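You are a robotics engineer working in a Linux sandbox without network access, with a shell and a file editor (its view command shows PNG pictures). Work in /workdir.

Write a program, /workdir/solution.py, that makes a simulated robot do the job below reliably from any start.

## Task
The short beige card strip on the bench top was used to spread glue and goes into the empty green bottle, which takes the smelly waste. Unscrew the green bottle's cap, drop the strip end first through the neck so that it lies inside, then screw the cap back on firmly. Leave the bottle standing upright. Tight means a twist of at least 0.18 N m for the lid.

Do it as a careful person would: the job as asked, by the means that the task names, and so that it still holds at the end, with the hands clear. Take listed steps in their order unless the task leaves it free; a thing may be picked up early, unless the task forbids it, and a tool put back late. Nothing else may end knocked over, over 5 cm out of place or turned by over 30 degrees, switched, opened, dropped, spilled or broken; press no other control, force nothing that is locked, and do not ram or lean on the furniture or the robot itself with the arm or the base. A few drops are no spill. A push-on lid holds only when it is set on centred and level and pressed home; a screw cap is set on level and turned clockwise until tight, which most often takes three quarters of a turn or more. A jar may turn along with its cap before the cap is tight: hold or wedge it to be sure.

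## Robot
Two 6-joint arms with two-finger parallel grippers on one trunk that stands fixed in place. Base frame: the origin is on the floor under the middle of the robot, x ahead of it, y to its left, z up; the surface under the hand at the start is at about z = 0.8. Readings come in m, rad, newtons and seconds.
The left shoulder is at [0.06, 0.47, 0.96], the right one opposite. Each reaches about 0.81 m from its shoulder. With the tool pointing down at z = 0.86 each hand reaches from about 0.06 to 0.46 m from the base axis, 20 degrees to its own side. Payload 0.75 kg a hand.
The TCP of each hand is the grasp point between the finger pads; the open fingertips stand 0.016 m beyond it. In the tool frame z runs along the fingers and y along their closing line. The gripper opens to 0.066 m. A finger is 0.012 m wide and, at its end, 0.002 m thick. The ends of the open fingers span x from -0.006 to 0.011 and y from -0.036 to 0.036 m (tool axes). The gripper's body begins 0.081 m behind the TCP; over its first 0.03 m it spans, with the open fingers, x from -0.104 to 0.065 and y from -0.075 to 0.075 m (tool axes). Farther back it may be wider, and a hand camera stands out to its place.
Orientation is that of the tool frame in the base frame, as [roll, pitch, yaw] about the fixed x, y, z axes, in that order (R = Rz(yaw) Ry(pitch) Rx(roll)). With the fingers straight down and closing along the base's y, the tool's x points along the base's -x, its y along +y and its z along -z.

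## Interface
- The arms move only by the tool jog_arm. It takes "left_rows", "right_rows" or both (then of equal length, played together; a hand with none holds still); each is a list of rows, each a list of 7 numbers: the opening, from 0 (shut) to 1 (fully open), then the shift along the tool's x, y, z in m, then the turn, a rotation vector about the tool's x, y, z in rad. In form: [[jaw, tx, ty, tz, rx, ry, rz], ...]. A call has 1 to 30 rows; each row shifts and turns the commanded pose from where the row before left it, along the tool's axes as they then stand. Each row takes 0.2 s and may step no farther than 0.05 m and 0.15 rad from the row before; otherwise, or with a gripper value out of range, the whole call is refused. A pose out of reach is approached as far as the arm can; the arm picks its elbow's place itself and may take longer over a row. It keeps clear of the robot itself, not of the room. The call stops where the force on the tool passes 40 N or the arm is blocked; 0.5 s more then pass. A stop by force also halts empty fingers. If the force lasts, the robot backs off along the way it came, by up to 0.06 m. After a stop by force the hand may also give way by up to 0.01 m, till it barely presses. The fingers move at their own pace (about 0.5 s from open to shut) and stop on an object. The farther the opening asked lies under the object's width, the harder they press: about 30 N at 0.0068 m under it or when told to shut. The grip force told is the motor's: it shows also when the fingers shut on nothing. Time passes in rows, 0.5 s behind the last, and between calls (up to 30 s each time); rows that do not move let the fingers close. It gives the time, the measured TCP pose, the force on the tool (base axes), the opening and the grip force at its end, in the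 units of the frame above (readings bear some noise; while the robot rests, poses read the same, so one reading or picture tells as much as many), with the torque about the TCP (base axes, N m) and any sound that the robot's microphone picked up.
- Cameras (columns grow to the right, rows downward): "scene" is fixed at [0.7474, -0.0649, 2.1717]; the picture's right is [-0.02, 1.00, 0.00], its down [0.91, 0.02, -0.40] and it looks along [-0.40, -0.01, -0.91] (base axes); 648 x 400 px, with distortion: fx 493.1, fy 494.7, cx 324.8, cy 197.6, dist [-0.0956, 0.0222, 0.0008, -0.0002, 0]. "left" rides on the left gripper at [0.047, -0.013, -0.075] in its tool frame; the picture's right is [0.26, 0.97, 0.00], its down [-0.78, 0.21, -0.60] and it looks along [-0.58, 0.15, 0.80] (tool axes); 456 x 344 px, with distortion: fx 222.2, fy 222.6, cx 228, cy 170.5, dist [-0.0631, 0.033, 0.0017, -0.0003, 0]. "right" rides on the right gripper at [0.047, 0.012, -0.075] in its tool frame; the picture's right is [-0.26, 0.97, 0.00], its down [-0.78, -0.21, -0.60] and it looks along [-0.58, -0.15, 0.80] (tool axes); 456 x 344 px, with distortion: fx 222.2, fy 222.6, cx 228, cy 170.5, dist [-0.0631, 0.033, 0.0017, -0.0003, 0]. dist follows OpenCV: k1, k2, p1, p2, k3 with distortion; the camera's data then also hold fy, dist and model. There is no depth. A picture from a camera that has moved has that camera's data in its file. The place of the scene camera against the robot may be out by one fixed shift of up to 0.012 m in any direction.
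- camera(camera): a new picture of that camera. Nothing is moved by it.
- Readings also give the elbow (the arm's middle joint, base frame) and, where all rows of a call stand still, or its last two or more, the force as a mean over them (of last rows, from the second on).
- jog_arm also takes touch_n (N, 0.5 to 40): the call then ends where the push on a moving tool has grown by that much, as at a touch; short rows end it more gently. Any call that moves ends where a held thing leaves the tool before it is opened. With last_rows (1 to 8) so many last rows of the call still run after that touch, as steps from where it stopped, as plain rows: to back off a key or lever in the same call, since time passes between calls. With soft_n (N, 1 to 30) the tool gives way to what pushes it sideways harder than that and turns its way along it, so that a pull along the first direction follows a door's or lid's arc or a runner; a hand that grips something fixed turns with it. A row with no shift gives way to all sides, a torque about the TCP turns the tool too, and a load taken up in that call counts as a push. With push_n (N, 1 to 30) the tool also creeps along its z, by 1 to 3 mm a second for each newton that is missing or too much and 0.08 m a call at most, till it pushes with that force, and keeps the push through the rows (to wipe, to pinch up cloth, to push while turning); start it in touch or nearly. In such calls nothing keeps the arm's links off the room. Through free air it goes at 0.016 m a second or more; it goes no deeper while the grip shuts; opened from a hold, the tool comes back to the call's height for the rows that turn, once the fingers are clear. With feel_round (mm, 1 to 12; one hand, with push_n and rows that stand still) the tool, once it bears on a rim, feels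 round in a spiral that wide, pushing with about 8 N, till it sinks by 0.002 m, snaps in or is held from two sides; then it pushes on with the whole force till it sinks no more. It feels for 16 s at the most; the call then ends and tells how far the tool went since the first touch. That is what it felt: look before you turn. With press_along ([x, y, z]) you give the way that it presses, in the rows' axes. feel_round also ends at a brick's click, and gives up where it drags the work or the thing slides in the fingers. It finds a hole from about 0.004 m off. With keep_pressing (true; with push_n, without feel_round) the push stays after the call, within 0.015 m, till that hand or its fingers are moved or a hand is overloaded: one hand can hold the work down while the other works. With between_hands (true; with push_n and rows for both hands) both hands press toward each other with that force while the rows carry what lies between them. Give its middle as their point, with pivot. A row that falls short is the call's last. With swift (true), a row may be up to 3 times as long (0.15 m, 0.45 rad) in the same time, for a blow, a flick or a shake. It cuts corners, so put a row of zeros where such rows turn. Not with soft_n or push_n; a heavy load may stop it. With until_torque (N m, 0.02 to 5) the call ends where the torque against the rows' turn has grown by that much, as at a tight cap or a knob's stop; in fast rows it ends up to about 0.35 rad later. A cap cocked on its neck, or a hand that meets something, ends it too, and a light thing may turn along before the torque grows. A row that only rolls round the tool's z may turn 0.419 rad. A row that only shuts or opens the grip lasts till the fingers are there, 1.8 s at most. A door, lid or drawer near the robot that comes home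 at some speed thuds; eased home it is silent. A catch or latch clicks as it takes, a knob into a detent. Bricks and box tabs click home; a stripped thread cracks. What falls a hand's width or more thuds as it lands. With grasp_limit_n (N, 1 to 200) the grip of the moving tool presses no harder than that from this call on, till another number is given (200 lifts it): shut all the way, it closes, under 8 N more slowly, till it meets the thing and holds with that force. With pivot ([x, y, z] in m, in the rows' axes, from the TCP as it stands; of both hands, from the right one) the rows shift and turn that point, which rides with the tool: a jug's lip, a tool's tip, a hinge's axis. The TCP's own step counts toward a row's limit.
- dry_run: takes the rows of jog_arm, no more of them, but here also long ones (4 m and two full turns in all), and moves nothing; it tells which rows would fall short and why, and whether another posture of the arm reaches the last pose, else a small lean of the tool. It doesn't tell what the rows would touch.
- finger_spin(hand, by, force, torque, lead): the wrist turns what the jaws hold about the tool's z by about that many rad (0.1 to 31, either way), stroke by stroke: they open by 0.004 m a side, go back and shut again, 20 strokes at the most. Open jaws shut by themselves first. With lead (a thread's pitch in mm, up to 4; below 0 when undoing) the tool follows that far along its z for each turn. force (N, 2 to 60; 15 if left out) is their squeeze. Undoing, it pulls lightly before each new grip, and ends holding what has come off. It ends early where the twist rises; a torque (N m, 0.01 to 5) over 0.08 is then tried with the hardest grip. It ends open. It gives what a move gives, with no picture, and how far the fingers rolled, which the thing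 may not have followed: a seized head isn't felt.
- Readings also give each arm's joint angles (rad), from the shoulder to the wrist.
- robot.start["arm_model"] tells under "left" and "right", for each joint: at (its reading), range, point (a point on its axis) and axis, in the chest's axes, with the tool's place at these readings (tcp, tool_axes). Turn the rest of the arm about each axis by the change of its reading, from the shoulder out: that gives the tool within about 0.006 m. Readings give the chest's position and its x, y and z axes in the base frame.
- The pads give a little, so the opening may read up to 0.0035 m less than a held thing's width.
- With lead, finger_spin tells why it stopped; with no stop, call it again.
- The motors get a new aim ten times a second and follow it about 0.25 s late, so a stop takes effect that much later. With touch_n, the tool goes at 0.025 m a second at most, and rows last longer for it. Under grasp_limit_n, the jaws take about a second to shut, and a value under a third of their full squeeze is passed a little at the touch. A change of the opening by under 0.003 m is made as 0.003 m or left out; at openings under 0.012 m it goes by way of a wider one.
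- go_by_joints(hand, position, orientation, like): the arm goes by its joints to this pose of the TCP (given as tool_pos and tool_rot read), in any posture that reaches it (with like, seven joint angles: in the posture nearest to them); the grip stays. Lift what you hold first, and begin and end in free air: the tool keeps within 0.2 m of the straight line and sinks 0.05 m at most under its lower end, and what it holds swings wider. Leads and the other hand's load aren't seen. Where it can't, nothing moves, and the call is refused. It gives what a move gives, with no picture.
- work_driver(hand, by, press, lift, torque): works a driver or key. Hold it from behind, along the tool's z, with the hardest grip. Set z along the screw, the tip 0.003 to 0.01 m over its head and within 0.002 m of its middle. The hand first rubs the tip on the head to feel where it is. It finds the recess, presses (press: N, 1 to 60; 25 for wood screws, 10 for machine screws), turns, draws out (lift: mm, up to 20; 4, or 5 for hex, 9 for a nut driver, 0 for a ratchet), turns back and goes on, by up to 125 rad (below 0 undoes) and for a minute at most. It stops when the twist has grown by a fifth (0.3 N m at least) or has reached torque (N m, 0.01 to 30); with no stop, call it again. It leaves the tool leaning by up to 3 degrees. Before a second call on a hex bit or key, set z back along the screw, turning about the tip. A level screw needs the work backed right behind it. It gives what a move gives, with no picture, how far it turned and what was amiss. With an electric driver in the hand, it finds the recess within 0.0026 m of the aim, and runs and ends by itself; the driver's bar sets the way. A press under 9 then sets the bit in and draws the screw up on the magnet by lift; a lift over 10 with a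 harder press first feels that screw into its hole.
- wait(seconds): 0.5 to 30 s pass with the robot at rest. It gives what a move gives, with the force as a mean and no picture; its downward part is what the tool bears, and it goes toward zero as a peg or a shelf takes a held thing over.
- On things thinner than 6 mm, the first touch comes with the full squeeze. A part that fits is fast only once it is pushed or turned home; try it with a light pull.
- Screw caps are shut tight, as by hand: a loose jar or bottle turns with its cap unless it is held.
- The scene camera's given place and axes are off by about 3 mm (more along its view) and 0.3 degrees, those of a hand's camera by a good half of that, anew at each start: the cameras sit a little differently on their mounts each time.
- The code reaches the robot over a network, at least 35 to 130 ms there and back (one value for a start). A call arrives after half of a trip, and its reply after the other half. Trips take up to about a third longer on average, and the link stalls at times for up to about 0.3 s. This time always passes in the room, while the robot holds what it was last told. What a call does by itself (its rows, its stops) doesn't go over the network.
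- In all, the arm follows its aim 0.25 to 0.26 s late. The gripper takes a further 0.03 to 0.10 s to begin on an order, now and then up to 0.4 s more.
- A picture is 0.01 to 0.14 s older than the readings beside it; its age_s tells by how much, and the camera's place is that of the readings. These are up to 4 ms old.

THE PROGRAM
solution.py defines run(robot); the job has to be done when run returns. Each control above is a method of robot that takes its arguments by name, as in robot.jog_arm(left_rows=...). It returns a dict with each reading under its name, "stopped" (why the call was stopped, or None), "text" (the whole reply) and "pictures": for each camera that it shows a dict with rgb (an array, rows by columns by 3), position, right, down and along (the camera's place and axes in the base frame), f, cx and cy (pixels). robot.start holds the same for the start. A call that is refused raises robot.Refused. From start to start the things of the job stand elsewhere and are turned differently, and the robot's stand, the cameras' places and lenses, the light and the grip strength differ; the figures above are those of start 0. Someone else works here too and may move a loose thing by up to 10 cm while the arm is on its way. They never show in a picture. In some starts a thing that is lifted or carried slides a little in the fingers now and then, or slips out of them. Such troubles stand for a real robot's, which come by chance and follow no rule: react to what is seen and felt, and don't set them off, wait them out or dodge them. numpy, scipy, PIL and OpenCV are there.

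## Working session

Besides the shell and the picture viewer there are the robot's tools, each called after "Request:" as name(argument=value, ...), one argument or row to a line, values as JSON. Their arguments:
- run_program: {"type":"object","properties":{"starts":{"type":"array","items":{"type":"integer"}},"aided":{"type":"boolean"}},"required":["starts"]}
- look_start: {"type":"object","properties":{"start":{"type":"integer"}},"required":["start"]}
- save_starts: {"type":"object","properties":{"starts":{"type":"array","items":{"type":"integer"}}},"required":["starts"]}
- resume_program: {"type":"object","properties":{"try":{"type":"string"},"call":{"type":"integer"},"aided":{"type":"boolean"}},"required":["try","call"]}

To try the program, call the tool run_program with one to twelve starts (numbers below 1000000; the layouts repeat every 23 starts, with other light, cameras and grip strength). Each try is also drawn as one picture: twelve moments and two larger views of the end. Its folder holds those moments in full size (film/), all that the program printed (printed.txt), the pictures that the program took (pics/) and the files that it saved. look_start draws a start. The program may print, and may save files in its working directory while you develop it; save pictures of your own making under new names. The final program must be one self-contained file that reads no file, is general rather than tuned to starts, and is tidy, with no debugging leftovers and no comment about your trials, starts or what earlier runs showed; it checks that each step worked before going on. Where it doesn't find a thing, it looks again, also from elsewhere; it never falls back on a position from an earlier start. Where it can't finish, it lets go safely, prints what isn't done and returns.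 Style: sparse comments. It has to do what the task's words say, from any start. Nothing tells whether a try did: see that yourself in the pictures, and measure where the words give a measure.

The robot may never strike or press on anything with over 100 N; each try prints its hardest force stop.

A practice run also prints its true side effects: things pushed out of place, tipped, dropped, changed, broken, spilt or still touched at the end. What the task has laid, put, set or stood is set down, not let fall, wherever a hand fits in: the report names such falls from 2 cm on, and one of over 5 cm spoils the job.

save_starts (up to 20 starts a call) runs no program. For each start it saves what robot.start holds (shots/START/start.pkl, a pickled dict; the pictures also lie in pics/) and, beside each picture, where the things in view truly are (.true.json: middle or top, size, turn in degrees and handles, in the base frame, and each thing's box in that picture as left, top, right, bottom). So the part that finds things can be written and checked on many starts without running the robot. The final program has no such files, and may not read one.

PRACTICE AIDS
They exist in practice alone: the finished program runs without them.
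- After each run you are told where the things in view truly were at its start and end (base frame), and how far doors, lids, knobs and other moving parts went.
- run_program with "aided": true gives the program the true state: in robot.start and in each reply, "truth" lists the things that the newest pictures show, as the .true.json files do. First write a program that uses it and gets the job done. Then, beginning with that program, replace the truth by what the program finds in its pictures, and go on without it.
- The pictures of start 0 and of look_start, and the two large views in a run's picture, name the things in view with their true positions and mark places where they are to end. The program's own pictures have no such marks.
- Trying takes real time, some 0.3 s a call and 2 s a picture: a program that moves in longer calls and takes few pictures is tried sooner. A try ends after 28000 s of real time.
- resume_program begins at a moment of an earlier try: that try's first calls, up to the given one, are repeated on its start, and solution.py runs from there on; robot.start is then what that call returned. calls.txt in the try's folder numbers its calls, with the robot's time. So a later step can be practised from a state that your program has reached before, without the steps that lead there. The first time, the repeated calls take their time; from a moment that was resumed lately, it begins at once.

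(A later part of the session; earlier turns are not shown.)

```bash
cd /workdir/src && head -c 29000 e_job.py
```

```text
from d_hand import *

TIP = np.array([0.0075, 0, 0.016])
GRIP_Z, GRIP_TILT, CAP_GRIP, STROKE, LIFT, LEAN = 0.095, 1.42, 0.003, 2.8, 0.014, 0.5
CLUTTER_H, TORQUE, TRIES = 0.13, 0.3, 6
HELD_CAP = Load('cap', 0.031, 0.0, cap_outline, rims(CAP), -CAP_H * UP, CAP_GRIP * UP, np.diag([1, -1, -1]),
                [0.004, 0.001, 0.004, 0.01, 0.1])
Pinch = namedtuple('Pinch', 'hand along skew tilt')


def held_strip(plan):
    free, axes = 0.04 - 0.009 * np.tan(abs(plan.skew)), turn([0, plan.tilt - np.pi / 2, 0])
    corners = np.array(list(product((-0.001, 0.001), (-STRIP_W / 2, STRIP_W / 2), (free - STRIP_L, free))))
    return Load('strip', STRIP_W, plan.tilt, partial(strip_outline, free=free), corners, free * UP,
                TIP - 0.001 * axes[:, 0], axes, [0.001, 0.001, 0.003, 0.02, 0.1])


def pinch_pose(plan, middle, axis):
    axis = axis * np.sign(axis @ plan.along)
    R = tool_axes(bearing(axis) + plan.skew, plan.tilt)
    return middle - (0.015 - 0.009 * np.tan(abs(plan.skew))) * axis - R @ TIP, R


def from_bottle(points, foot):
    outside = apart(points, foot[..., None, :]) - np.interp(points[:, 2] - BENCH, *CAPPED.T)
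    above = points[:, 2] - BENCH - CAP_TOP
    return (np.hypot(outside.clip(0), above.clip(0)) + np.maximum(outside, above).clip(None, 0)).min(-1)


class Job:
    def __init__(self, robot):
        self.robot = Robot(robot)
        self.left, self.right = Hand(self.robot, 'left'), Hand(self.robot, 'right')
        self.bench = self.foot = self.home = self.strip = self.cap = None
        self.capped, self.tight, self.tried = True, True, []

    # Moving about

    def from_clutter(self, points):
        return np.maximum(self.bench.back - 0.01 - points[:, 0], points[:, 2] - BENCH - CLUTTER_H).min()

    def clearance(self, hand, q):
        points = hand.hull(q)
        room = points[:, 2].min() - BENCH
        if self.foot is not None:
            room = min(room, from_bottle(points, self.foot), self.from_clutter(points))
        return room

    def travel(self, hand, p, R, like=(0, 0, 0, 0, 1.0, 0)):
        """Takes a hand to a pose by its joints, drawn in on the way where that keeps it clearer."""
        start, goal = hand.joints(), hand.solve(p, R, like, margin=0.01)
        if goal is None:
            raise Setback(f'the {hand.side} hand cannot reach {p.round(3)}')
        first, last = (np.r_[q[0], -0.3, 1.5, q[3:]] for q in (start, goal))
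        routes = [[goal], [(start + last) / 2, goal], [(first + goal) / 2, goal], [first, last, goal]]

        def room(route):
            path = np.concatenate([np.linspace(a, b, 9)[1:] for a, b in zip([start] + route, route)])
            return min(0.03, *(self.clearance(hand, q) for q in path))

        note('  room', np.round([room(r) for r in routes], 3))  #D
        for q in max(routes, key=room):
            hand.swing(q)

    def leave(self, hand):
        """Takes a hand out of its work, opened unless it carries something."""
        way, hand.way_out = hand.way_out, None
        if not hand.holds():
            hand.load = None
        if way is not None:
            if not hand.load:
                hand.grip(hand.WIDEST)
            try:
                hand.line(hand.pose()[0] + way, step=0.012)
            except Setback:
                hand.nudge(way)

    def free_spot(self, hand):
        middle, sign = (self.bench.front + self.bench.back) / 2, np.sign(hand.shoulder[1])
        spots = grid([middle - 0.02], sign * np.arange(0.34, 0.49, 0.02))[0]
        others = [p for p in (self.foot, self.cap, self.strip and self.strip[0]) if p is not None]
        return max(spots, key=lambda p: min(0.2, *(apart(p, other) for other in others)))

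    def put_down(self, hand):
        load, place = hand.load, self.free_spot(hand)
        R = tool_axes(0, load.tilt)
        p = place - R @ (load.p + load.R @ load.tip)
        self.travel(hand, p + 0.08 * UP, R)
        hand.way_out = 0.08 * UP
        hand.move(p + 0.012 * UP, R, step=0.015)
        hand.touch_down(p, R)
        if load is HELD_CAP:
            self.cap = place
        hand.load = None
        self.leave(hand)

    def rest(self, hand):
        self.leave(hand)
        if hand.load:
            self.put_down(hand)
        place = np.array([0.27, 0.45 * np.sign(hand.shoulder[1]), 1.13])
        if norm(hand.pose()[0] - place) > 0.03:
            self.travel(hand, place, tool_axes(0))

    def clear_hands(self):
        self.rest(self.left)
        self.rest(self.right)

    # Finding things

    def overviews(self):
        """Views of the whole bench: the fixed camera's, then those of the hands."""
        self.clear_hands()
        view = self.robot.view('scene')
        self.bench = self.bench or Bench(view)
        yield view
        for hand in (self.left, self.right):
            for heading in -np.sign(hand.shoulder[1]) * np.array([0.3, 0.8, 1.2]):
                self.travel(hand, on_bench(hand.shoulder) + 0.36 * toward(heading) + 0.3 * UP, tool_axes(heading))
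                yield hand.look(self.bench)
            self.rest(hand)

    def find_bottle(self):
        for view in self.overviews():
            foot, cover = spot(view, CAPPED if self.capped else BODY, np.array([0.4, 0.1, BENCH]), 0.4)
            note('scene bottle', foot.round(4), round(cover, 2))  #D
            if cover > 0.7:
                self.foot = foot
                return
        raise Setback('no upright green bottle is in sight')

    def strip_on_bench(self, view):
        return strip_in(view, (self.bench.front - 0.02, -0.55), (self.bench.back + 0.07, 0.55))

    def find_strip(self):
        for view in self.overviews():
            self.strip = self.strip_on_bench(view)
            if self.strip:
                return
        raise Setback('the card strip is not in sight')

    def find_cap(self):
        for view in self.overviews():
            view.hide(self.foot + rims(BODY + [0, 0.012]))
            place, cover = spot(view, CAP, np.array([0.4, 0.1, BENCH]), 0.45)
            note('scene cap', place.round(4), round(cover, 2))  #D
            if cover > 0.7:
                self.cap = place
                return
        raise Setback('the cap is not in sight')

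    def see_bottle(self, hand, level=False):
        """Renews the bottle's place from a hand's picture. Gives the middle of its mouth."""
        view = hand.look(self.bench if level else None)
        outline = partial(bottle_outline, capped=self.capped)
        near, cover = spot(view, BODY, self.foot, 0.13)
        fits = [fit(view, outline, start, np.eye(3), [0.02, 0.02, 0.002, 0.01, 0.01]) for start in (near, self.foot)]
        foot, axes, quality = max(fits, key=lambda f: f[2])
        note('bottle', near.round(4), round(cover, 2), foot.round(4), (foot + RIM * axes[:, 2]).round(4), np.degrees(rotvec(axes)).round(1), np.round([f[2] for f in fits], 2), hasattr(view, 'dbg') and len(view.dbg['uv']))  #D
        keep('bottle', p=view.p, R=view.R, hidden=view.hidden, foot=foot, axes=axes, capped=self.capped, side=hand.side, before=self.foot, pose=hand.pose())  #D
        if quality < 0.5:
            raise Setback('the bottle is not where it was')
        moved = apart(foot, self.foot)
        self.foot = on_bench(foot + GRIP_Z * axes[:, 2])
        if moved > 0.035:
            raise Setback('the bottle has moved')
        return foot + RIM * axes[:, 2]

    def see_strip(self, hand, level=False):
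        middle, axis = self.strip
        found = strip_in(hand.look(self.bench if level else None), middle - 0.08, middle + 0.08)
        if not found or apart(found[0], middle) > 0.03 or abs(found[1] @ axis) < 0.97:
            raise Setback('the strip is not where it was')
        self.strip = found

    def see_cap(self, level=False):
        view = self.left.look(self.bench if level else None)
        view.hide(self.foot + rims(BODY + [0, 0.005]))
        near, cover = spot(view, CAP, self.cap, 0.04)
        top, _, quality = fit(view, cap_outline, near + CAP_H * UP, np.eye(3), [0.02, 0.02, 0.002, 0.01, 0.01])
        note('loose cap', near.round(4), round(cover, 2), top.round(4), round(quality, 2))  #D
        keep('cap', p=view.p, R=view.R, hidden=view.hidden, top=top)  #D
        self.cap = on_bench(top) if quality > 0.5 else None
        if self.cap is None:
            raise Setback('the cap is not where it was')

    # Planning

    def side_grip(self, foot, back=0.0):
        heading = self.right.heading(foot)
        return foot + GRIP_Z * UP - back * toward(heading), tool_axes(heading, GRIP_TILT)

    def can_hold(self, foot):
        return self.right.solve(*self.side_grip(foot, -0.005), margin=0.04) is not None

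    def drop_axes(self, hand, foot, tilt, lean=0.0):
        """The hand's axes that hang a strip, pinched with this tilt, end down and leaning in its own plane."""
        side = np.sign(hand.shoulder[1])
        heading = hand.heading(foot) + 0.25 * side
        return turn(side * lean * toward(heading)) @ tool_axes(heading, np.pi / 2 - tilt, np.pi)

    def can_drop(self, hand, foot, tilt):
        axes = (self.drop_axes(hand, foot, tilt, lean) for lean in (0, LEAN))
        return all(hand.solve(foot + (RIM + 0.06) * UP - R @ TIP, R) is not None for R in axes)

    def pinches(self):
        """The ways to pinch the strip, as (cost, plan, points that the hand takes up)."""
        middle, axis = self.strip
        for hand, end, skew, tilt in product((self.right, self.left), (1, -1), np.linspace(-0.75, 0.75, 11),
                                             (0.4, 0.52, 0.66, 0.8)):
            plan = Pinch(hand, end * axis, skew, tilt)
            p, R = pinch_pose(plan, middle, axis)
            postures = [hand.solve(p + shift, R, margin=0.04) for shift in (0 * UP, 0.07 * UP - 0.03 * R[:, 2])]
            if any(q is None or abs(q[4]) < 0.25 or abs(q[5]) > 2.9 for q in postures):
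                continue
            points = np.concatenate([hand.hull(q) for q in postures])
            cost = (skew / 0.4) ** 2 + ((tilt - 0.5) / 0.3) ** 2 + max(1 - self.from_clutter(points) / 0.015, 0) ** 2
            cost += 4 * (hand is self.left) + 3 * sum(norm(rotvec(R.T @ old)) < 0.2 for old in self.tried)
            yield cost, plan, points

    def plan(self, with_strip):
        """Where the bottle is to stand for both hands to work on it, and how to pinch the strip then."""
        spots = grid(np.arange(self.bench.front + 0.06, self.bench.back - 0.04, 0.02), np.arange(-0.1, 0.3, 0.02))
        spots = np.r_[[self.foot], spots.reshape(-1, 3)]
        reach = apart(spots, self.left.shoulder), apart(spots, self.right.shoulder)
        costs = 4 * apart(spots, self.foot) + (np.clip(reach[0] - 0.46, 0, 1) / 0.035) ** 2
        costs += (np.clip(reach[1] - 0.66, 0, 1) / 0.04) ** 2 + 1.5 * (np.arange(len(spots)) > 0)
        usable = (reach[0] < 0.505) & np.array([self.can_hold(spot) for spot in spots])
        for other in (self.cap, self.strip and self.strip[0]):
            if other is not None:
                usable[1:] &= apart(spots[1:], other) > 0.08
        spots, costs = spots[usable], costs[usable]
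        options = []
        if len(spots) and not with_strip:
            options.append((costs, None))
        elif len(spots):
            drops = cache(lambda hand, tilt: np.array([self.can_drop(hand, spot, tilt) for spot in spots]))
            for cost, plan, points in self.pinches():
                cramped = (1 - from_bottle(points, spots) / 0.04).clip(0) ** 2
                options.append((np.where(drops(plan.hand, plan.tilt), costs + cost + 12 * cramped, np.inf), plan))
        costs, plan = min(options, key=lambda option: option[0].min(), default=(np.array([np.inf]), None))
        note('plan', costs.min().round(1), plan and (plan.hand.side, plan.along.round(2), round(plan.skew, 2), plan.tilt), self.foot.round(3), len(spots) and spots[costs.argmin()].round(3))  #D
        if costs.min() > 25:
            raise Setback('the things are out of reach')
        return spots[costs.argmin()], plan

    # The bottle

    def reach_bottle(self):
        hand = self.right
        hand.grip(hand.WIDEST)
        for back, height, tilt in ((0.24, 0.24, 0.1), (0.16, 0.2, 0.5)):
            heading = hand.heading(self.foot)
            self.travel(hand, self.foot - back * toward(heading) + height * UP, tool_axes(heading, tilt))
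            self.see_bottle(hand, level=True)
        self.travel(hand, *self.side_grip(self.foot, 0.11), like=np.zeros(6))
        hand.way_out = -0.09 * toward(hand.heading(self.foot))
        for back in (0.075, 0.05, 0.027):
            self.see_bottle(hand)
            hand.settle(*self.side_grip(self.foot, back), within=0.0015)
        self.see_bottle(hand)
        hand.move(*self.side_grip(self.foot, -0.003), step=0.008)

    def hold_bottle(self):
        if self.right.way_out is None:
            self.reach_bottle()
        if self.right.grip(0) < 0.05:
            raise Setback('the fingers missed the bottle')
        self.home = self.foot if self.home is None else self.home

    def over_mouth(self, roll):
        """Brings the left hand, or the cap in it, over the bottle's mouth. Gives the mouth and the hand's axes."""
        hand = self.left
        heading = hand.heading(self.foot)
        R = tool_axes(heading, 0, roll)
        self.leave(hand)
        self.travel(hand, self.foot + 0.275 * UP, tool_axes(heading))
        self.see_bottle(hand, level=True)
        self.travel(hand, self.foot + 0.26 * UP, R)
        hand.way_out = 0.06 * UP
        mouth = self.see_bottle(hand, level=True)
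        hand.settle(mouth + (0.012 * UP - R @ hand.tip if hand.load else 0.03 * UP), R)
        return self.see_bottle(hand), R

    def grip_cap(self, roll):
        hand = self.left
        hand.grip(0.05)
        mouth, R = self.over_mouth(roll)
        hand.settle(mouth + (CAP_TOP - RIM + CAP_GRIP) * UP, R)
        if not 0.022 < hand.grip(0) < 0.037:
            raise Setback('the fingers missed the top of the bottle')
        self.home = self.foot if self.home is None else self.home

    def bring(self, goal):
        """Carries the bottle to a place and sets it down."""
        if apart(self.foot, goal) < 0.012:
            return
        if self.can_hold(self.foot) and self.can_hold(goal):
            hand = self.right
            self.rest(self.left)
            self.hold_bottle()
            swivel = turn((hand.heading(goal) - hand.heading(self.foot)) * UP)
        else:
            hand, swivel = self.left, np.eye(3)
            self.rest(self.right)
            self.grip_cap(0)
        gap, (p, R) = hand.gap(), hand.pose()
        end, self.foot = goal + swivel @ (p - self.foot), goal
        try:
            hand.move(p + LIFT * UP, R, step=0.004)
            hand.settle(p + LIFT * UP, R, within=0.002, tries=2)
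            hand.move(end + LIFT * UP, swivel @ R, step=0.01)
        finally:
            now, axes = hand.pose()
            hand.way_out = axes @ R.T @ hand.way_out
            if hand.gap() > gap - 0.006:
                hand.touch_down(now * LEVEL + p[2] * UP, axes)
        if hand.gap() < gap - 0.006:
            raise Setback('the bottle slipped')
        hand.grip(hand.WIDEST)
        if hand is self.left:
            self.rest(hand)

    # The cap

    def take_cap_off(self):
        hand = self.left
        self.hold_bottle()
        self.grip_cap(STROKE)
        self.tight = False
        stopped = hand.roll(-STROKE - hand.joints()[5], rise=0.003)
        if stopped:
            raise Setback(stopped)
        (p, R), low = hand.pose(), self.right.pose()[0]
        hand.move(p + 0.018 * UP, R, step=0.003)
        note('lift', hand.pose()[0] - p, self.right.pose()[0] - low, hand.gap())  #D
        if (hand.pose()[0] - p - self.right.pose()[0] + low)[2] < 0.011 or hand.gap() < 0.025:
            raise Setback('the cap is still on')
        self.capped, hand.load = False, HELD_CAP
        hand.look()

    def fetch_cap(self):
        hand, R = self.left, tool_axes(0)
        hand.grip(0.055)
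        self.travel(hand, self.cap + 0.15 * UP, R)
        hand.way_out = 0.08 * UP
        self.see_cap(level=True)
        hand.settle(self.cap + 0.045 * UP, R, within=0.002)
        self.see_cap()
        hand.settle(self.cap + (CAP_H + CAP_GRIP) * UP, R)
        hand.grip(0)
        hand.load, self.cap = HELD_CAP, None
        hand.move(hand.pose()[0] + 0.015 * UP, step=0.005)
        hand.look()

    def seat_cap(self):
        """Touches the cap down on the mouth, searching round where the camera puts it, till it sinks over the neck."""
        hand = self.left
        mouth, upright = self.over_mouth(-STROKE)
        offsets = grid(*[np.arange(-0.004, 0.0041, 0.00025)] * 2, 0).reshape(-1, 3)
        chance = (1 + (norm(offsets, axis=1) / 0.0015) ** 2) ** -3
        near = np.exp(-(apart(offsets[:, None], offsets) / 0.0012) ** 2)
        target = mouth
        for _ in range(15):
            R = turn(np.cross(upright @ hand.axis, UP)) @ upright
            aim = target + offsets[(near @ chance).argmax()] - R @ hand.tip
            hand.move(aim + 0.007 * UP, R, step=0.004)
            hand.settle(aim + 0.002 * UP, R, within=0.0005, tries=3)
            for depth, least in ((0.0025, 0.0013), (0.005, 0.003), (0.0085, 0.0055)):
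                hand.move(aim - depth * UP, R, step=0.002)
                mouth, (p, axes) = self.see_bottle(hand), hand.pose()
                brim = p + axes @ hand.tip + NECK_R * norm(np.cross(axes @ hand.axis, UP)) * UP
                sight = (mouth - hand.eye) / (mouth - hand.eye)[2]
                miss = brim - mouth - sight * (brim - mouth)[2]
                note('PECK', depth, (offsets[(near @ chance).argmax()] * 1e3).round(1), ((brim - mouth) * 1e3).round(1), (miss * 1e3).round(1), round((target[2] - brim[2]) * 1e3, 1), show())  #D
                if target[2] - brim[2] < least:
                    break
            else:
                self.capped, hand.load = True, None
                return mouth
            chance *= 1 - 0.9 / (1 + (apart(offsets, miss) / 0.001) ** 6)
            target = brim - miss
            target[2] = max(target[2], mouth[2] - 0.002)
            hand.move(p * LEVEL + (aim[2] + 0.005) * UP, step=0.003)
        raise Setback('the cap does not go over the neck')

    def tighten(self, mouth):
        hand, turned = self.left, 0.0
        for _ in range(3):
            hand.grip(0.042)
            hand.roll(-STROKE - hand.joints()[5])
            hand.settle(mouth + 0.009 * UP, tool_axes(hand.heading(mouth), 0, -STROKE))
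            if abs(hand.grip(0) - HELD_CAP.width) > 0.003:
                raise Setback('the fingers missed the cap')
            hand.move(hand.pose()[0] - 0.002 * UP)
            hand.look()  #D
            begin = hand.joints()[5]
            stopped = hand.roll(STROKE - begin, rise=-0.004, pace=0.2, until_torque=TORQUE)
            turned += hand.joints()[5] - begin
            hand.look(); note('TURNED', np.degrees(turned).round(), hand.read('torque'), self.right.read('torque'), show())  #D
            if stopped:
                break
        if 'torque' not in (stopped or '') or turned < 3.5:
            raise Setback(f'the cap is not tight after {np.degrees(turned):.0f} degrees')

    # The strip

    def pinch(self, plan):
        hand = plan.hand
        heading = hand.heading(self.strip[0])
        hand.grip(0.04)
        self.travel(hand, self.strip[0] - 0.17 * toward(heading) + 0.25 * UP, tool_axes(heading, 0.1))
        self.see_strip(hand, level=True)
        p, R = pinch_pose(plan, *self.strip)
        self.tried.append(R)
        self.travel(hand, p + 0.07 * UP - 0.03 * R[:, 2], R)
        hand.way_out = 0.08 * UP
        self.see_strip(hand, level=True)
        p, R = pinch_pose(plan, *self.strip)
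        hand.settle(p + 0.02 * UP - 0.02 * R[:, 2], R, within=0.002)
        self.see_strip(hand)
        p, R = pinch_pose(plan, *self.strip)
        hand.settle(p + 0.012 * UP, R)
        hand.touch_down(p, R)
        for _ in range(4):
            if hand.grip(0, 6) < STRIP_W + 0.0008:
                break
            hand.nudge(0.002 * UP)
        hand.load = held_strip(plan)
        if not hand.holds():
            raise Setback('the fingers missed the strip')
        hand.move(hand.pose()[0] + 0.02 * UP, step=0.005)
        self.leave(hand)
        hand.look()
        self.tried.pop()

    def insert(self, hand):
        """Hooks the strip's low corner into the mouth, leads it to the wall, straightens it and lets go."""
        side, tilt = np.sign(hand.shoulder[1]), hand.load.tilt
        ahead = unit(self.drop_axes(hand, self.foot, tilt)[:, 2] * LEVEL)
        across = side * np.cross(ahead, UP)

        def pose(aside, height, lean=LEAN, back=0.0):
            R = self.drop_axes(hand, self.foot, tilt, lean)
            corner = hand.tip + [0, side * STRIP_W / 2, 0]
            return mouth + aside * across + height * UP - back * ahead - R @ corner, R

        mouth = self.foot + RIM * UP
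        self.travel(hand, *pose(0.004, 0.03, back=0.11))
        mouth = self.see_bottle(hand, level=True)
        hand.way_out = 0.06 * UP - 0.02 * ahead
        hand.settle(*pose(0.004, 0.015, back=0.07), within=0.002)
        mouth = self.see_bottle(hand)
        hand.move(*pose(0.004, 0.018))
        hand.settle(*pose(0.004, 0.005))
        try: f = self.foot; self.see_bottle(hand); self.foot = f  #D
        except Setback as s: note('hover', s)  #D
        for way in ((0.004, -0.004), (0.011, -0.005), (0.012, -0.007, LEAN / 2), (0.012, -0.012, 0), (0.009, -0.02, 0)):
            hand.move(*pose(*way), step=0.003)
            p, R = hand.pose(); c = p + R @ (hand.tip + [0, side * STRIP_W / 2, 0]) - mouth; note('CORNER', way, np.round(np.array([c @ across, c[2], c @ ahead]) * 1e3, 1))  #D
            if way[0] == 0.011: hand.look()  #D
        hand.look()
        hand.grip(0.04)
        self.leave(hand)

    # The steps of the job

    def survey(self):
        self.find_bottle()
        self.find_strip()

    def unscrew(self):
        if self.capped:
            self.find_strip()
            self.bring(self.plan(True)[0])
            self.take_cap_off()
        self.clear_hands()

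    def drop_strip(self):
        self.find_strip()
        place, plan = self.plan(True)
        self.bring(place)
        self.leave(self.right)
        if plan.hand is self.left:
            self.rest(self.right)
        self.pinch(plan)
        self.insert(plan.hand)
        self.strip = self.strip_on_bench(next(self.overviews()))
        if self.strip:
            raise Setback('the strip fell beside the bottle')

    def screw_on(self):
        if not self.capped and self.cap is None:
            self.find_cap()
        self.bring(self.plan(False)[0])
        if self.capped:
            self.take_cap_off()
        else:
            self.hold_bottle()
            self.fetch_cap()
        self.tighten(self.seat_cap())
        self.tight = True
        self.leave(self.left)

    def put_back(self):
        self.bring(self.home)
        self.find_bottle()
        if apart(self.foot, self.home) > 0.04:
            raise Setback('the bottle is not in its place')

    def attempt(self, step):
        """Runs a step, and after a setback lets go, looks afresh and runs it again. Tells whether it worked."""
        for count in range(TRIES):
            note('=====', step.__name__, count)  #D
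            try:
                if count:
                    self.find_bottle()
                step()
                return True
            except Setback as setback:
                print(f'Setback in {step.__name__}: {setback}')
        return False


def run(robot):
    job = Job(robot)
    inside = job.attempt(job.survey) and job.attempt(job.unscrew) and job.attempt(job.drop_strip)
    closed = job.tight or job.attempt(job.screw_on)
    standing = job.home is None or job.attempt(job.put_back)
    clear = job.attempt(job.clear_hands)
    undone = [text for done, text in (
        (inside, 'the strip is not known to be in the bottle'), (closed, 'the cap is not on tight'),
        (standing, 'the bottle is not known to stand in its place'), (clear, 'the hands are not clear')) if not done]
    print('Not done: ' + '; '.join(undone) if undone else 'Done: the strip is in the bottle and the cap is on tight.')
```

```bash
cd /workdir/runs && ls | tail -8; ls 026_start20; grep -v '^  [lr] t\|level innov' 026_start20/out.txt | cut -c1-220 | head -170
```

```text
017_start20
018_start20
019_start20
020_start20
021_start20
022_start20
026_start12
026_start20
calls.txt
film
film.png
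kept.pkl
log.pkl
out.txt
pics
printed.txt
solution.py
===== survey 0
  room [0.03 0.03 0.03 0.03]
  room [0.03 0.03 0.03 0.03]
  #3 pic scene tle [0.471, 0.146, 0.901] -148 0 rip [0.502, -0.016, 0.801] -27 0 lid [0.471, 0.146, 0.998] -148 0
scene bottle [0.4809 0.1579 0.8   ] 1.0
  #4 pic scene tle [0.471, 0.146, 0.901] -148 0 rip [0.502, -0.016, 0.801] -27 0 lid [0.471, 0.146, 0.998] -148 0
strip [(np.float64(0.1), array([ 0.5039, -0.0129,  0.8   ]), 152)]
===== unscrew 0
  #5 pic scene tle [0.471, 0.146, 0.901] -148 0 rip [0.502, -0.016, 0.801] -27 0 lid [0.471, 0.146, 0.998] -148 0
strip [(np.float64(0.1), array([ 0.5038, -0.0129,  0.8   ]), 152), (np.float64(7.4), array([0.5528, 0.099 , 0.8   ]), 100)]
plan 2.9 ('right', array([ 0.89, -0.46, -0.  ]), np.float64(0.3), 0.66) [0.481 0.158 0.8  ] [0.342 0.12  0.8  ]
  r grip 0.066 0.066 0.0 [ 0.2699 -0.4494  1.1287]
  room [0.03 0.03 0.03 0.03]
  #8 pic right tle [0.471, 0.146, 0.901] -148 0 rip [0.502, -0.016, 0.801] -27 0 lid [0.471, 0.146, 0.998] -148 0
bottle [0.4684 0.1418 0.8   ] 1.0 [0.475  0.15   0.7992] [0.4753 0.1506 1.0022] [-0.2  0.1  0. ] [0.88 0.88] 272
  room [0.03 0.03 0.03 0.03]
  #10 pic right tle [0.471, 0.146, 0.901] -148 0 rip [0.502, -0.016, 0.801] -27 0 lid [0.471, 0.146, 0.998] -148 0
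bottle [0.4655 0.1375 0.8   ] 1.0 [0.4742 0.1492 0.7996] [0.475  0.1504 1.0026] [-0.3  0.2 -0. ] [0.83 0.84] 278
  room [0.03 0.03 0.03 0.03]
  #12 pic right tle [0.471, 0.146, 0.901] -148 0 rip [0.502, -0.016, 0.801] -27 0 lid [0.471, 0.146, 0.998] -148 0
bottle [0.4743 0.1533 0.8   ] 0.91 [0.4705 0.1505 0.8017] [0.4725 0.1517 1.0047] [-0.3  0.5  0. ] [0.98 0.97] 191
  #15 pic right tle [0.471, 0.146, 0.901] -148 0 rip [0.502, -0.016, 0.801] -27 0 lid [0.471, 0.146, 0.998] -148 0
bottle [0.4737 0.1529 0.8   ] 0.88 [0.4705 0.15   0.8017] [0.4725 0.1513 1.0047] [-0.4  0.6  0. ] [0.97 0.97] 189
  #17 pic right tle [0.471, 0.146, 0.901] -148 0 rip [0.502, -0.016, 0.801] -27 0 lid [0.471, 0.146, 0.998] -148 0
bottle [0.4722 0.1513 0.8   ] 0.86 [0.4709 0.1502 0.8015] [0.4726 0.1512 1.0045] [-0.3  0.5  0. ] [0.98 0.98] 176
  #19 pic right tle [0.471, 0.146, 0.901] -148 0 rip [0.502, -0.016, 0.801] -27 0 lid [0.471, 0.146, 0.998] -148 0
bottle [0.4739 0.152  0.8   ] 0.86 [0.4712 0.1501 0.8019] [0.4726 0.1508 1.0049] [-0.2  0.4  0. ] [0.89 0.89] 167
  r grip 0 0.055 33.7 [0.4737 0.1532 0.8951]
  nudge [-0.    -0.    -0.003] [0.3446 0.1241 0.8962] [ -5.5 -14.1   6.5]
  nudge [0.    0.    0.006] [0.3446 0.1243 0.8962] [-1.5 -5.9  1.6]
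  r grip 0.066 0.066 0.0 [0.3431 0.1247 0.8944]
  r grip 0 0.0555 33.1 [0.3433 0.1246 0.8943]
  l grip 0.05 0.05 0.0 [0.2678 0.4494 1.1288]
  room [0.03 0.03 0.03 0.03]
  #32 pic left tle [0.342, 0.119, 0.902] -140 0 rip [0.502, -0.016, 0.801] -27 0 lid [0.341, 0.119, 0.999] -140 0
bottle [0.344  0.1215 0.8   ] 1.0 [0.3458 0.1199 0.7974] [0.344  0.1214 1.0004] [-0.4 -0.5 -0. ] [0.88 0.87] 184
  room [0.03 0.03 0.03 0.03]
  #34 pic left tle [0.342, 0.119, 0.902] -140 0 rip [0.502, -0.016, 0.801] -27 0 lid [0.342, 0.119, 0.999] -140 0
bottle [0.3432 0.1228 0.8   ] 1.0 [0.3433 0.1248 0.8003] [0.343  0.1224 1.0033] [ 0.7 -0.1 -0. ] [0.74 0.74] 184
  #36 pic left tle [0.342, 0.119, 0.902] -140 0 rip [0.502, -0.016, 0.801] -27 0 lid [0.342, 0.119, 0.999] -140 0
bottle [0.3446 0.1221 0.8   ] 1.0 [0.344  0.1233 0.7999] [0.3429 0.1223 1.0028] [ 0.3 -0.3  0. ] [0.82 0.82] 186
  l grip 0 0.031 33.0 [0.3423 0.1218 1.007 ]
  l roll t74 [0.3414 0.1213 1.0099] -2.8 F [-4.6  5.7  0.2] [ 0.01  0.05 -0.08] gap 0.031
lift [-0.00024852  0.00056699  0.01995446] [ 0.00009742 -0.00000095  0.00009958] 0.031
  #41 pic left tle [0.341, 0.119, 0.902] -140 0 rip [0.502, -0.016, 0.801] -27 0 lid [0.34, 0.118, 1.021] -179 1
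held cap [-0.6  0.4  1. ] [-0.1  0.2 -0. ] 0.84
  room [0.03 0.03 0.03 0.03]
  nudge [-0.    -0.    -0.003] [0.367  0.3402 0.8179] [-1.7  0.6 20.1]
  nudge [0.    0.    0.004] [0.367  0.3402 0.818 ] [ 1.2 -0.5 10.9]
  l grip 0.066 0.0653 0.0 [0.3662 0.3359 0.8182]
  room [0.03 0.03 0.03 0.03]
  r grip 0.066 0.066 0.0 [0.3431 0.1244 0.8953]
  room [0.03  0.029 0.03  0.03 ]
===== drop_strip 0
  #55 pic scene tle [0.342, 0.119, 0.901] -140 0 rip [0.502, -0.016, 0.801] -27 0 lid [0.365, 0.335, 0.808] 73 0
strip [(np.float64(0.1), array([ 0.5039, -0.0129,  0.8   ]), 152), (np.float64(8.1), array([0.554 , 0.0988, 0.8   ]), 103)]
plan 0.7 ('right', array([ 0.88, -0.47, -0.  ]), np.float64(0.3), 0.52) [0.344 0.123 0.8  ] [0.344 0.123 0.8  ]
  r grip 0.04 0.04 0.0 [ 0.2683 -0.4515  1.1319]
  room [0.03 0.03 0.03 0.03]
  #58 pic right tle [0.342, 0.119, 0.901] -140 0 rip [0.502, -0.016, 0.801] -27 0 lid [0.365, 0.335, 0.808] 73 0
strip [(np.float64(0.2), array([ 0.5032, -0.0131,  0.8   ]), 153)]
  room [0.029 0.029 0.029 0.029]
  #60 pic right tle [0.342, 0.119, 0.901] -140 0 rip [0.502, -0.016, 0.801] -27 0 lid [0.365, 0.335, 0.808] 73 0
strip [(np.float64(0.0), array([ 0.5047, -0.0135,  0.8   ]), 152)]
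  #62 pic right tle [0.342, 0.119, 0.901] -140 0 rip [0.502, -0.016, 0.801] -27 0 lid [0.365, 0.335, 0.808] 73 0
strip [(np.float64(0.0), array([ 0.505 , -0.0142,  0.8   ]), 152)]
  nudge [-0.    -0.    -0.003] [ 0.4939 -0.0078  0.8182] [-19.9 -23.5  10.1]
  nudge [0.     0.     0.0056] [ 0.4941 -0.0076  0.8183] [-4.4 -4.5  5.5]
  r grip 0 0.0175 7.6 [ 0.4946 -0.0079  0.8184]
  #70 pic right tle [0.342, 0.119, 0.901] -140 0 rip [0.507, -0.014, 0.896] -10 6 lid [0.365, 0.335, 0.808] 73 0
held strip [0.  0.4 1.5] [-0.3  6.6 -0. ] 1.0
  room [0.021 0.023 0.029 0.03 ]
  #75 pic right tle [0.342, 0.119, 0.901] -140 0 rip [0.263, 0.037, 1.054] -29 95 lid [0.365, 0.335, 0.808] 73 0
held strip [0.1 0.5 0.6] [-0.3  6.5 -0. ] 1.0
bottle [0.3648 0.1375 0.8   ] 0.57 [0.3436 0.1202 0.8014] [0.3433 0.1204 1.0044] [-0.1 -0.1 -0. ] [0.3  0.96] 130
  #77 pic right tle [0.342, 0.119, 0.901] -140 0 rip [0.29, 0.067, 1.043] -29 95 lid [0.365, 0.335, 0.808] 73 0
held strip [-0.3  0.2  1.5] [ 0.3  0.3 -0. ] 0.81
bottle [0.3639 0.1337 0.8   ] 0.28 [0.3444 0.1208 0.801 ] [0.344  0.1213 1.004 ] [-0.1 -0.1 -0. ] [0.17 0.94] 79
  #81 pic right tle [0.342, 0.119, 0.901] -140 0 rip [0.336, 0.125, 1.032] -29 95 lid [0.365, 0.335, 0.808] 73 0
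held strip [0.5 0.5 0.7] [-0.4  6.1  0. ] 1.0
bottle [0.3775 0.1155 0.8   ] 0.3 [0.3443 0.1221 0.8   ] [0.3443 0.1221 1.003 ] [ 0. -0. -0.] [0.6  0.89] 19
CORNER (0.004, -0.004) [ 4.  -2.8  0.6]
CORNER (0.011, -0.005) [11.  -3.9 -0.6]
  #84 pic right tle [0.34, 0.119, 0.902] -140 1 rip [0.328, 0.126, 1.025] -28 95 lid [0.365, 0.335, 0.808] 73 0
held strip [0.3 0.4 0.6] [-0.4  6.1  0. ] 1.0
CORNER (0.012, -0.007, 0.25) [13.2 -8.2  0.8]
CORNER (0.012, -0.012, 0) [ 11.3 -11.6   0.1]
CORNER (0.009, -0.02, 0) [ 10.3 -18.4  -0.2]
  #88 pic right tle [0.342, 0.119, 0.901] -140 0 rip [0.339, 0.118, 1.009] 43 96 lid [0.365, 0.335, 0.808] 73 0
held strip [0.2 0.  1. ] [-0.4  6.3 -0. ] 0.97
SOUND heard: thud
  r grip 0.04 0.0395 0.0 [0.3289 0.1062 1.0243]
  r grip 0.066 0.0655 0.0 [0.3292 0.1063 1.0246]
  room [0.03 0.03 0.03 0.03]
  #94 pic scene tle [0.342, 0.118, 0.901] -140 0 rip [0.342, 0.118, 0.811] -168 14 lid [0.365, 0.335, 0.808] 73 0
strip [(np.float64(12.7), array([0.5554, 0.0984, 0.8   ]), 112)]
===== screw_on 0
plan 0.0 None [0.344 0.121 0.8  ] [0.344 0.121 0.8  ]
  r grip 0.066 0.0655 0.0 [ 0.2676 -0.4489  1.1293]
  room [0.03 0.03 0.03 0.03]
  #97 pic right tle [0.342, 0.118, 0.901] -140 0 lid [0.365, 0.335, 0.808] 73 0
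bottle [0.3357 0.1036 0.8   ] 1.0 [0.3458 0.1237 0.7988] [0.3461 0.124  1.0018] [-0.1  0.1  0. ] [0.96 0.96] 248
  room [0.03 0.03 0.03 0.03]
  #99 pic right tle [0.342, 0.118, 0.901] -140 0 lid [0.365, 0.335, 0.808] 73 0
bottle [0.3568 0.1426 0.8   ] 1.0 [0.3447 0.1233 0.7993] [0.3458 0.1238 1.0023] [-0.1  0.3 -0. ] [0.92 0.92] 248
  room [0.03 0.03 0.03 0.03]
  #101 pic right tle [0.342, 0.118, 0.901] -140 0 lid [0.365, 0.335, 0.808] 73 0
bottle [0.3448 0.1287 0.8   ] 0.92 [0.3414 0.1234 0.8022] [0.3425 0.1245 1.0052] [-0.3  0.3  0. ] [0.92 0.93] 192
  #103 pic right tle [0.342, 0.118, 0.901] -140 0 lid [0.365, 0.335, 0.808] 73 0
bottle [0.3428 0.1223 0.8   ] 0.9 [0.3415 0.1229 0.8023] [0.3426 0.124  1.0053] [-0.3  0.3 -0. ] [0.94 0.94] 186
  #105 pic right tle [0.342, 0.118, 0.901] -140 0 lid [0.365, 0.335, 0.808] 73 0
bottle [0.34   0.1191 0.8   ] 0.87 [0.3415 0.1229 0.802 ] [0.3426 0.1236 1.005 ] [-0.2  0.3 -0. ] [0.93 0.93] 183
  #107 pic right tle [0.342, 0.118, 0.901] -140 0 lid [0.365, 0.335, 0.808] 73 0
bottle [0.3428 0.123  0.8   ] 0.83 [0.3419 0.1231 0.8024] [0.3427 0.1233 1.0054] [-0.1  0.2 -0. ] [0.85 0.85] 163
  r grip 0 0.055 33.2 [0.3427 0.1276 0.8947]
  l grip 0.055 0.055 0.2 [0.2658 0.4506 1.1353]
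  room [0.03 0.03 0.03 0.03]
  #112 pic left tle [0.34, 0.12, 0.901] -139 0 lid [0.365, 0.335, 0.808] 73 0
loose cap [0.3703 0.3383 0.8   ] 1.0 [0.369  0.3377 0.8146] 0.89
  #114 pic left tle [0.34, 0.12, 0.901] -139 0 lid [0.365, 0.335, 0.808] 73 0
loose cap [0.3696 0.3386 0.8   ] 1.0 [0.3689 0.3381 0.8144] 0.95
  l grip 0 0.031 33.3 [0.3686 0.3374 0.818 ]
  #119 pic left tle [0.34, 0.121, 0.901] -139 0 lid [0.364, 0.335, 0.822] 73 1
held cap [-1.  -0.1 -0.6] [ 0.1 -0.4 -0. ] 0.98
  room [0.019 0.03  0.03  0.03 ]
  #123 pic left tle [0.34, 0.121, 0.901] -139 0 lid [0.341, 0.119, 1.065] 22 0
held cap [-0.4  0.2 -0.4] [ 0.1  0.3 -0. ] 0.66
bottle [0.3449 0.1219 0.8   ] 0.99 [0.3455 0.1231 0.8003] [0.3429 0.1231 1.0033] [-0.  -0.7  0. ] [0.89 0.89] 131
  room [0.03 0.03 0.03 0.03]
  #125 pic left tle [0.34, 0.121, 0.901] -139 0 lid [0.343, 0.121, 1.05] -178 0
held cap [-1.   0.3  0. ] [-0.1 -0.6 -0. ] 0.83
bottle [0.3467 0.1194 0.8   ] 1.0 [0.3424 0.1255 0.8008] [0.3432 0.1243 1.0038] [ 0.3  0.2 -0. ] [0.83 0.83] 118
  #128 pic left tle [0.34, 0.121, 0.901] -139 0 lid [0.34, 0.121, 1.024] -177 0
held cap [-1.4  0.  -0.6] [-0.1 -0.4  0. ] 0.82
bottle [0.3488 0.1156 0.8   ] 1.0 [0.3423 0.1254 0.801 ] [0.3431 0.1244 1.004 ] [ 0.3  0.2 -0. ] [0.84 0.84] 112
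  #134 pic left tle [0.34, 0.121, 0.901] -139 0 lid [0.341, 0.121, 1.011] -177 1
held cap [-0.2  0.7  1.2] [-0.1 -2.5 -0. ] 0.74
bottle [0.3487 0.1152 0.8   ] 0.95 [0.3425 0.125  0.8007] [0.3435 0.1245 1.0037] [ 0.1  0.3 -0. ] [0.82 0.82] 105
PECK 0.0025 [0. 0. 0.] [ 0.7 -0.8  0.5] [ 0.6 -0.5  0. ] -0.3 tle [0.34, 0.121, 0.901] -139 0 lid [0.341, 0.121, 1.011] -177 1
  #140 pic left tle [0.34, 0.121, 0.901] -139 0 lid [0.339, 0.122, 1.01] -177 3
held cap [-1.3  0.5  0.1] [-0.1 -0.9 -0. ] 0.71
bottle [0.347  0.1169 0.8   ] 0.98 [0.3423 0.1256 0.8017] [0.3432 0.1249 1.0047] [ 0.2  0.3 -0. ] [0.81 0.81] 115
PECK 0.0025 [-0.2  0.3  0. ] [-1.3  1.1 -2.5] [-0.5 -0.1  0. ] 2.1 tle [0.34, 0.121, 0.901] -139 0 lid [0.339, 0.122, 1.01] -177 3
  #142 pic left tle [0.34, 0.121, 0.901] -139 0 lid [0.34, 0.122, 1.009] -177 3
held cap [-0.9  0.8  0.7] [-0.1 -1.9 -0. ] 0.76
bottle [0.3475 0.1168 0.8   ] 0.93 [0.3428 0.1253 0.8016] [0.3426 0.1247 1.0046] [ 0.2 -0.  -0. ] [0.8 0.8] 113
PECK 0.005 [-0.2  0.3  0. ] [-0.1  0.3 -3.6] [ 1.1 -1.4  0. ] 3.3 tle [0.34, 0.121, 0.901] -139 0 lid [0.34, 0.122, 1.009] -177 3
  #144 pic left tle [0.34, 0.121, 0.902] -139 0 lid [0.341, 0.121, 1.002] -177 3
held cap [-1.8  0.5 -0.8] [-0.1  0.   0. ] 0.93
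bottle [0.3467 0.1168 0.8   ] 0.91 [0.3417 0.1252 0.8012] [0.3439 0.125  1.0042] [ 0.1  0.6 -0. ] [0.79 0.79] 107
PECK 0.0085 [-0.2  0.3  0. ] [ -0.9   1.2 -10.2] [ 2.6 -4.4  0. ] 10.3 tle [0.34, 0.121, 0.902] -139 0 lid [0.341, 0.121, 1.002] -177 3
  l grip 0.042 0.042 0.1 [0.3439 0.1243 1.0112]
  l roll t264 [0.3447 0.1244 1.0105] -2.8 F [-6.2  5.8 -0.3] [-0.05 -0.15  0.03] gap 0.042
  l grip 0 0.031 33.1 [0.3434 0.1252 1.0149]
  #150 pic left tle [0.34, 0.121, 0.902] -139 0 lid [0.341, 0.122, 1.002] -176 0
STOP stopped in row 26 (left hand): the torque grew by the amount asked; the commanded pose is now the measured one
  l roll t274 [0.343  0.1253 1.0121] 2.0 F [ 4.  -0.4  2.7] [-0.08  0.   -0.4 ] gap 0.0307
  #152 pic left tle [0.34, 0.122, 0.902] -139 1 lid [0.34, 0.123, 0.999] -87 1
TURNED 276.0 [-0.08  0.   -0.4 ] [0.36 0.01 0.26] tle [0.34, 0.122, 0.902] -139 1 lid [0.34, 0.123, 0.999] -87 1
  l grip 0.066 0.0658 0.2 [0.3425 0.1254 1.0122]
===== put_back 0
  room [0.03 0.03 0.03 0.03]
  r grip 0 0.055 33.2 [0.3431 0.1292 0.8949]
  nudge [-0.    -0.    -0.003] [0.4746 0.1548 0.8943] [-11.6 -16.1   6.4]
  nudge [0.     0.     0.0044] [0.4747 0.1548 0.8943] [2.8 3.  2.9]
  r grip 0.066 0.066 0.0 [0.475  0.1544 0.8932]
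  r grip 0.066 0.066 0.0 [0.4749 0.1543 0.8928]
  room [ 0.008 -0.004  0.03   0.03 ]
  #169 pic scene tle [0.471, 0.147, 0.901] -147 0 lid [0.471, 0.147, 0.999] -95 0
scene bottle [0.4804 0.1587 0.8   ] 0.99
```

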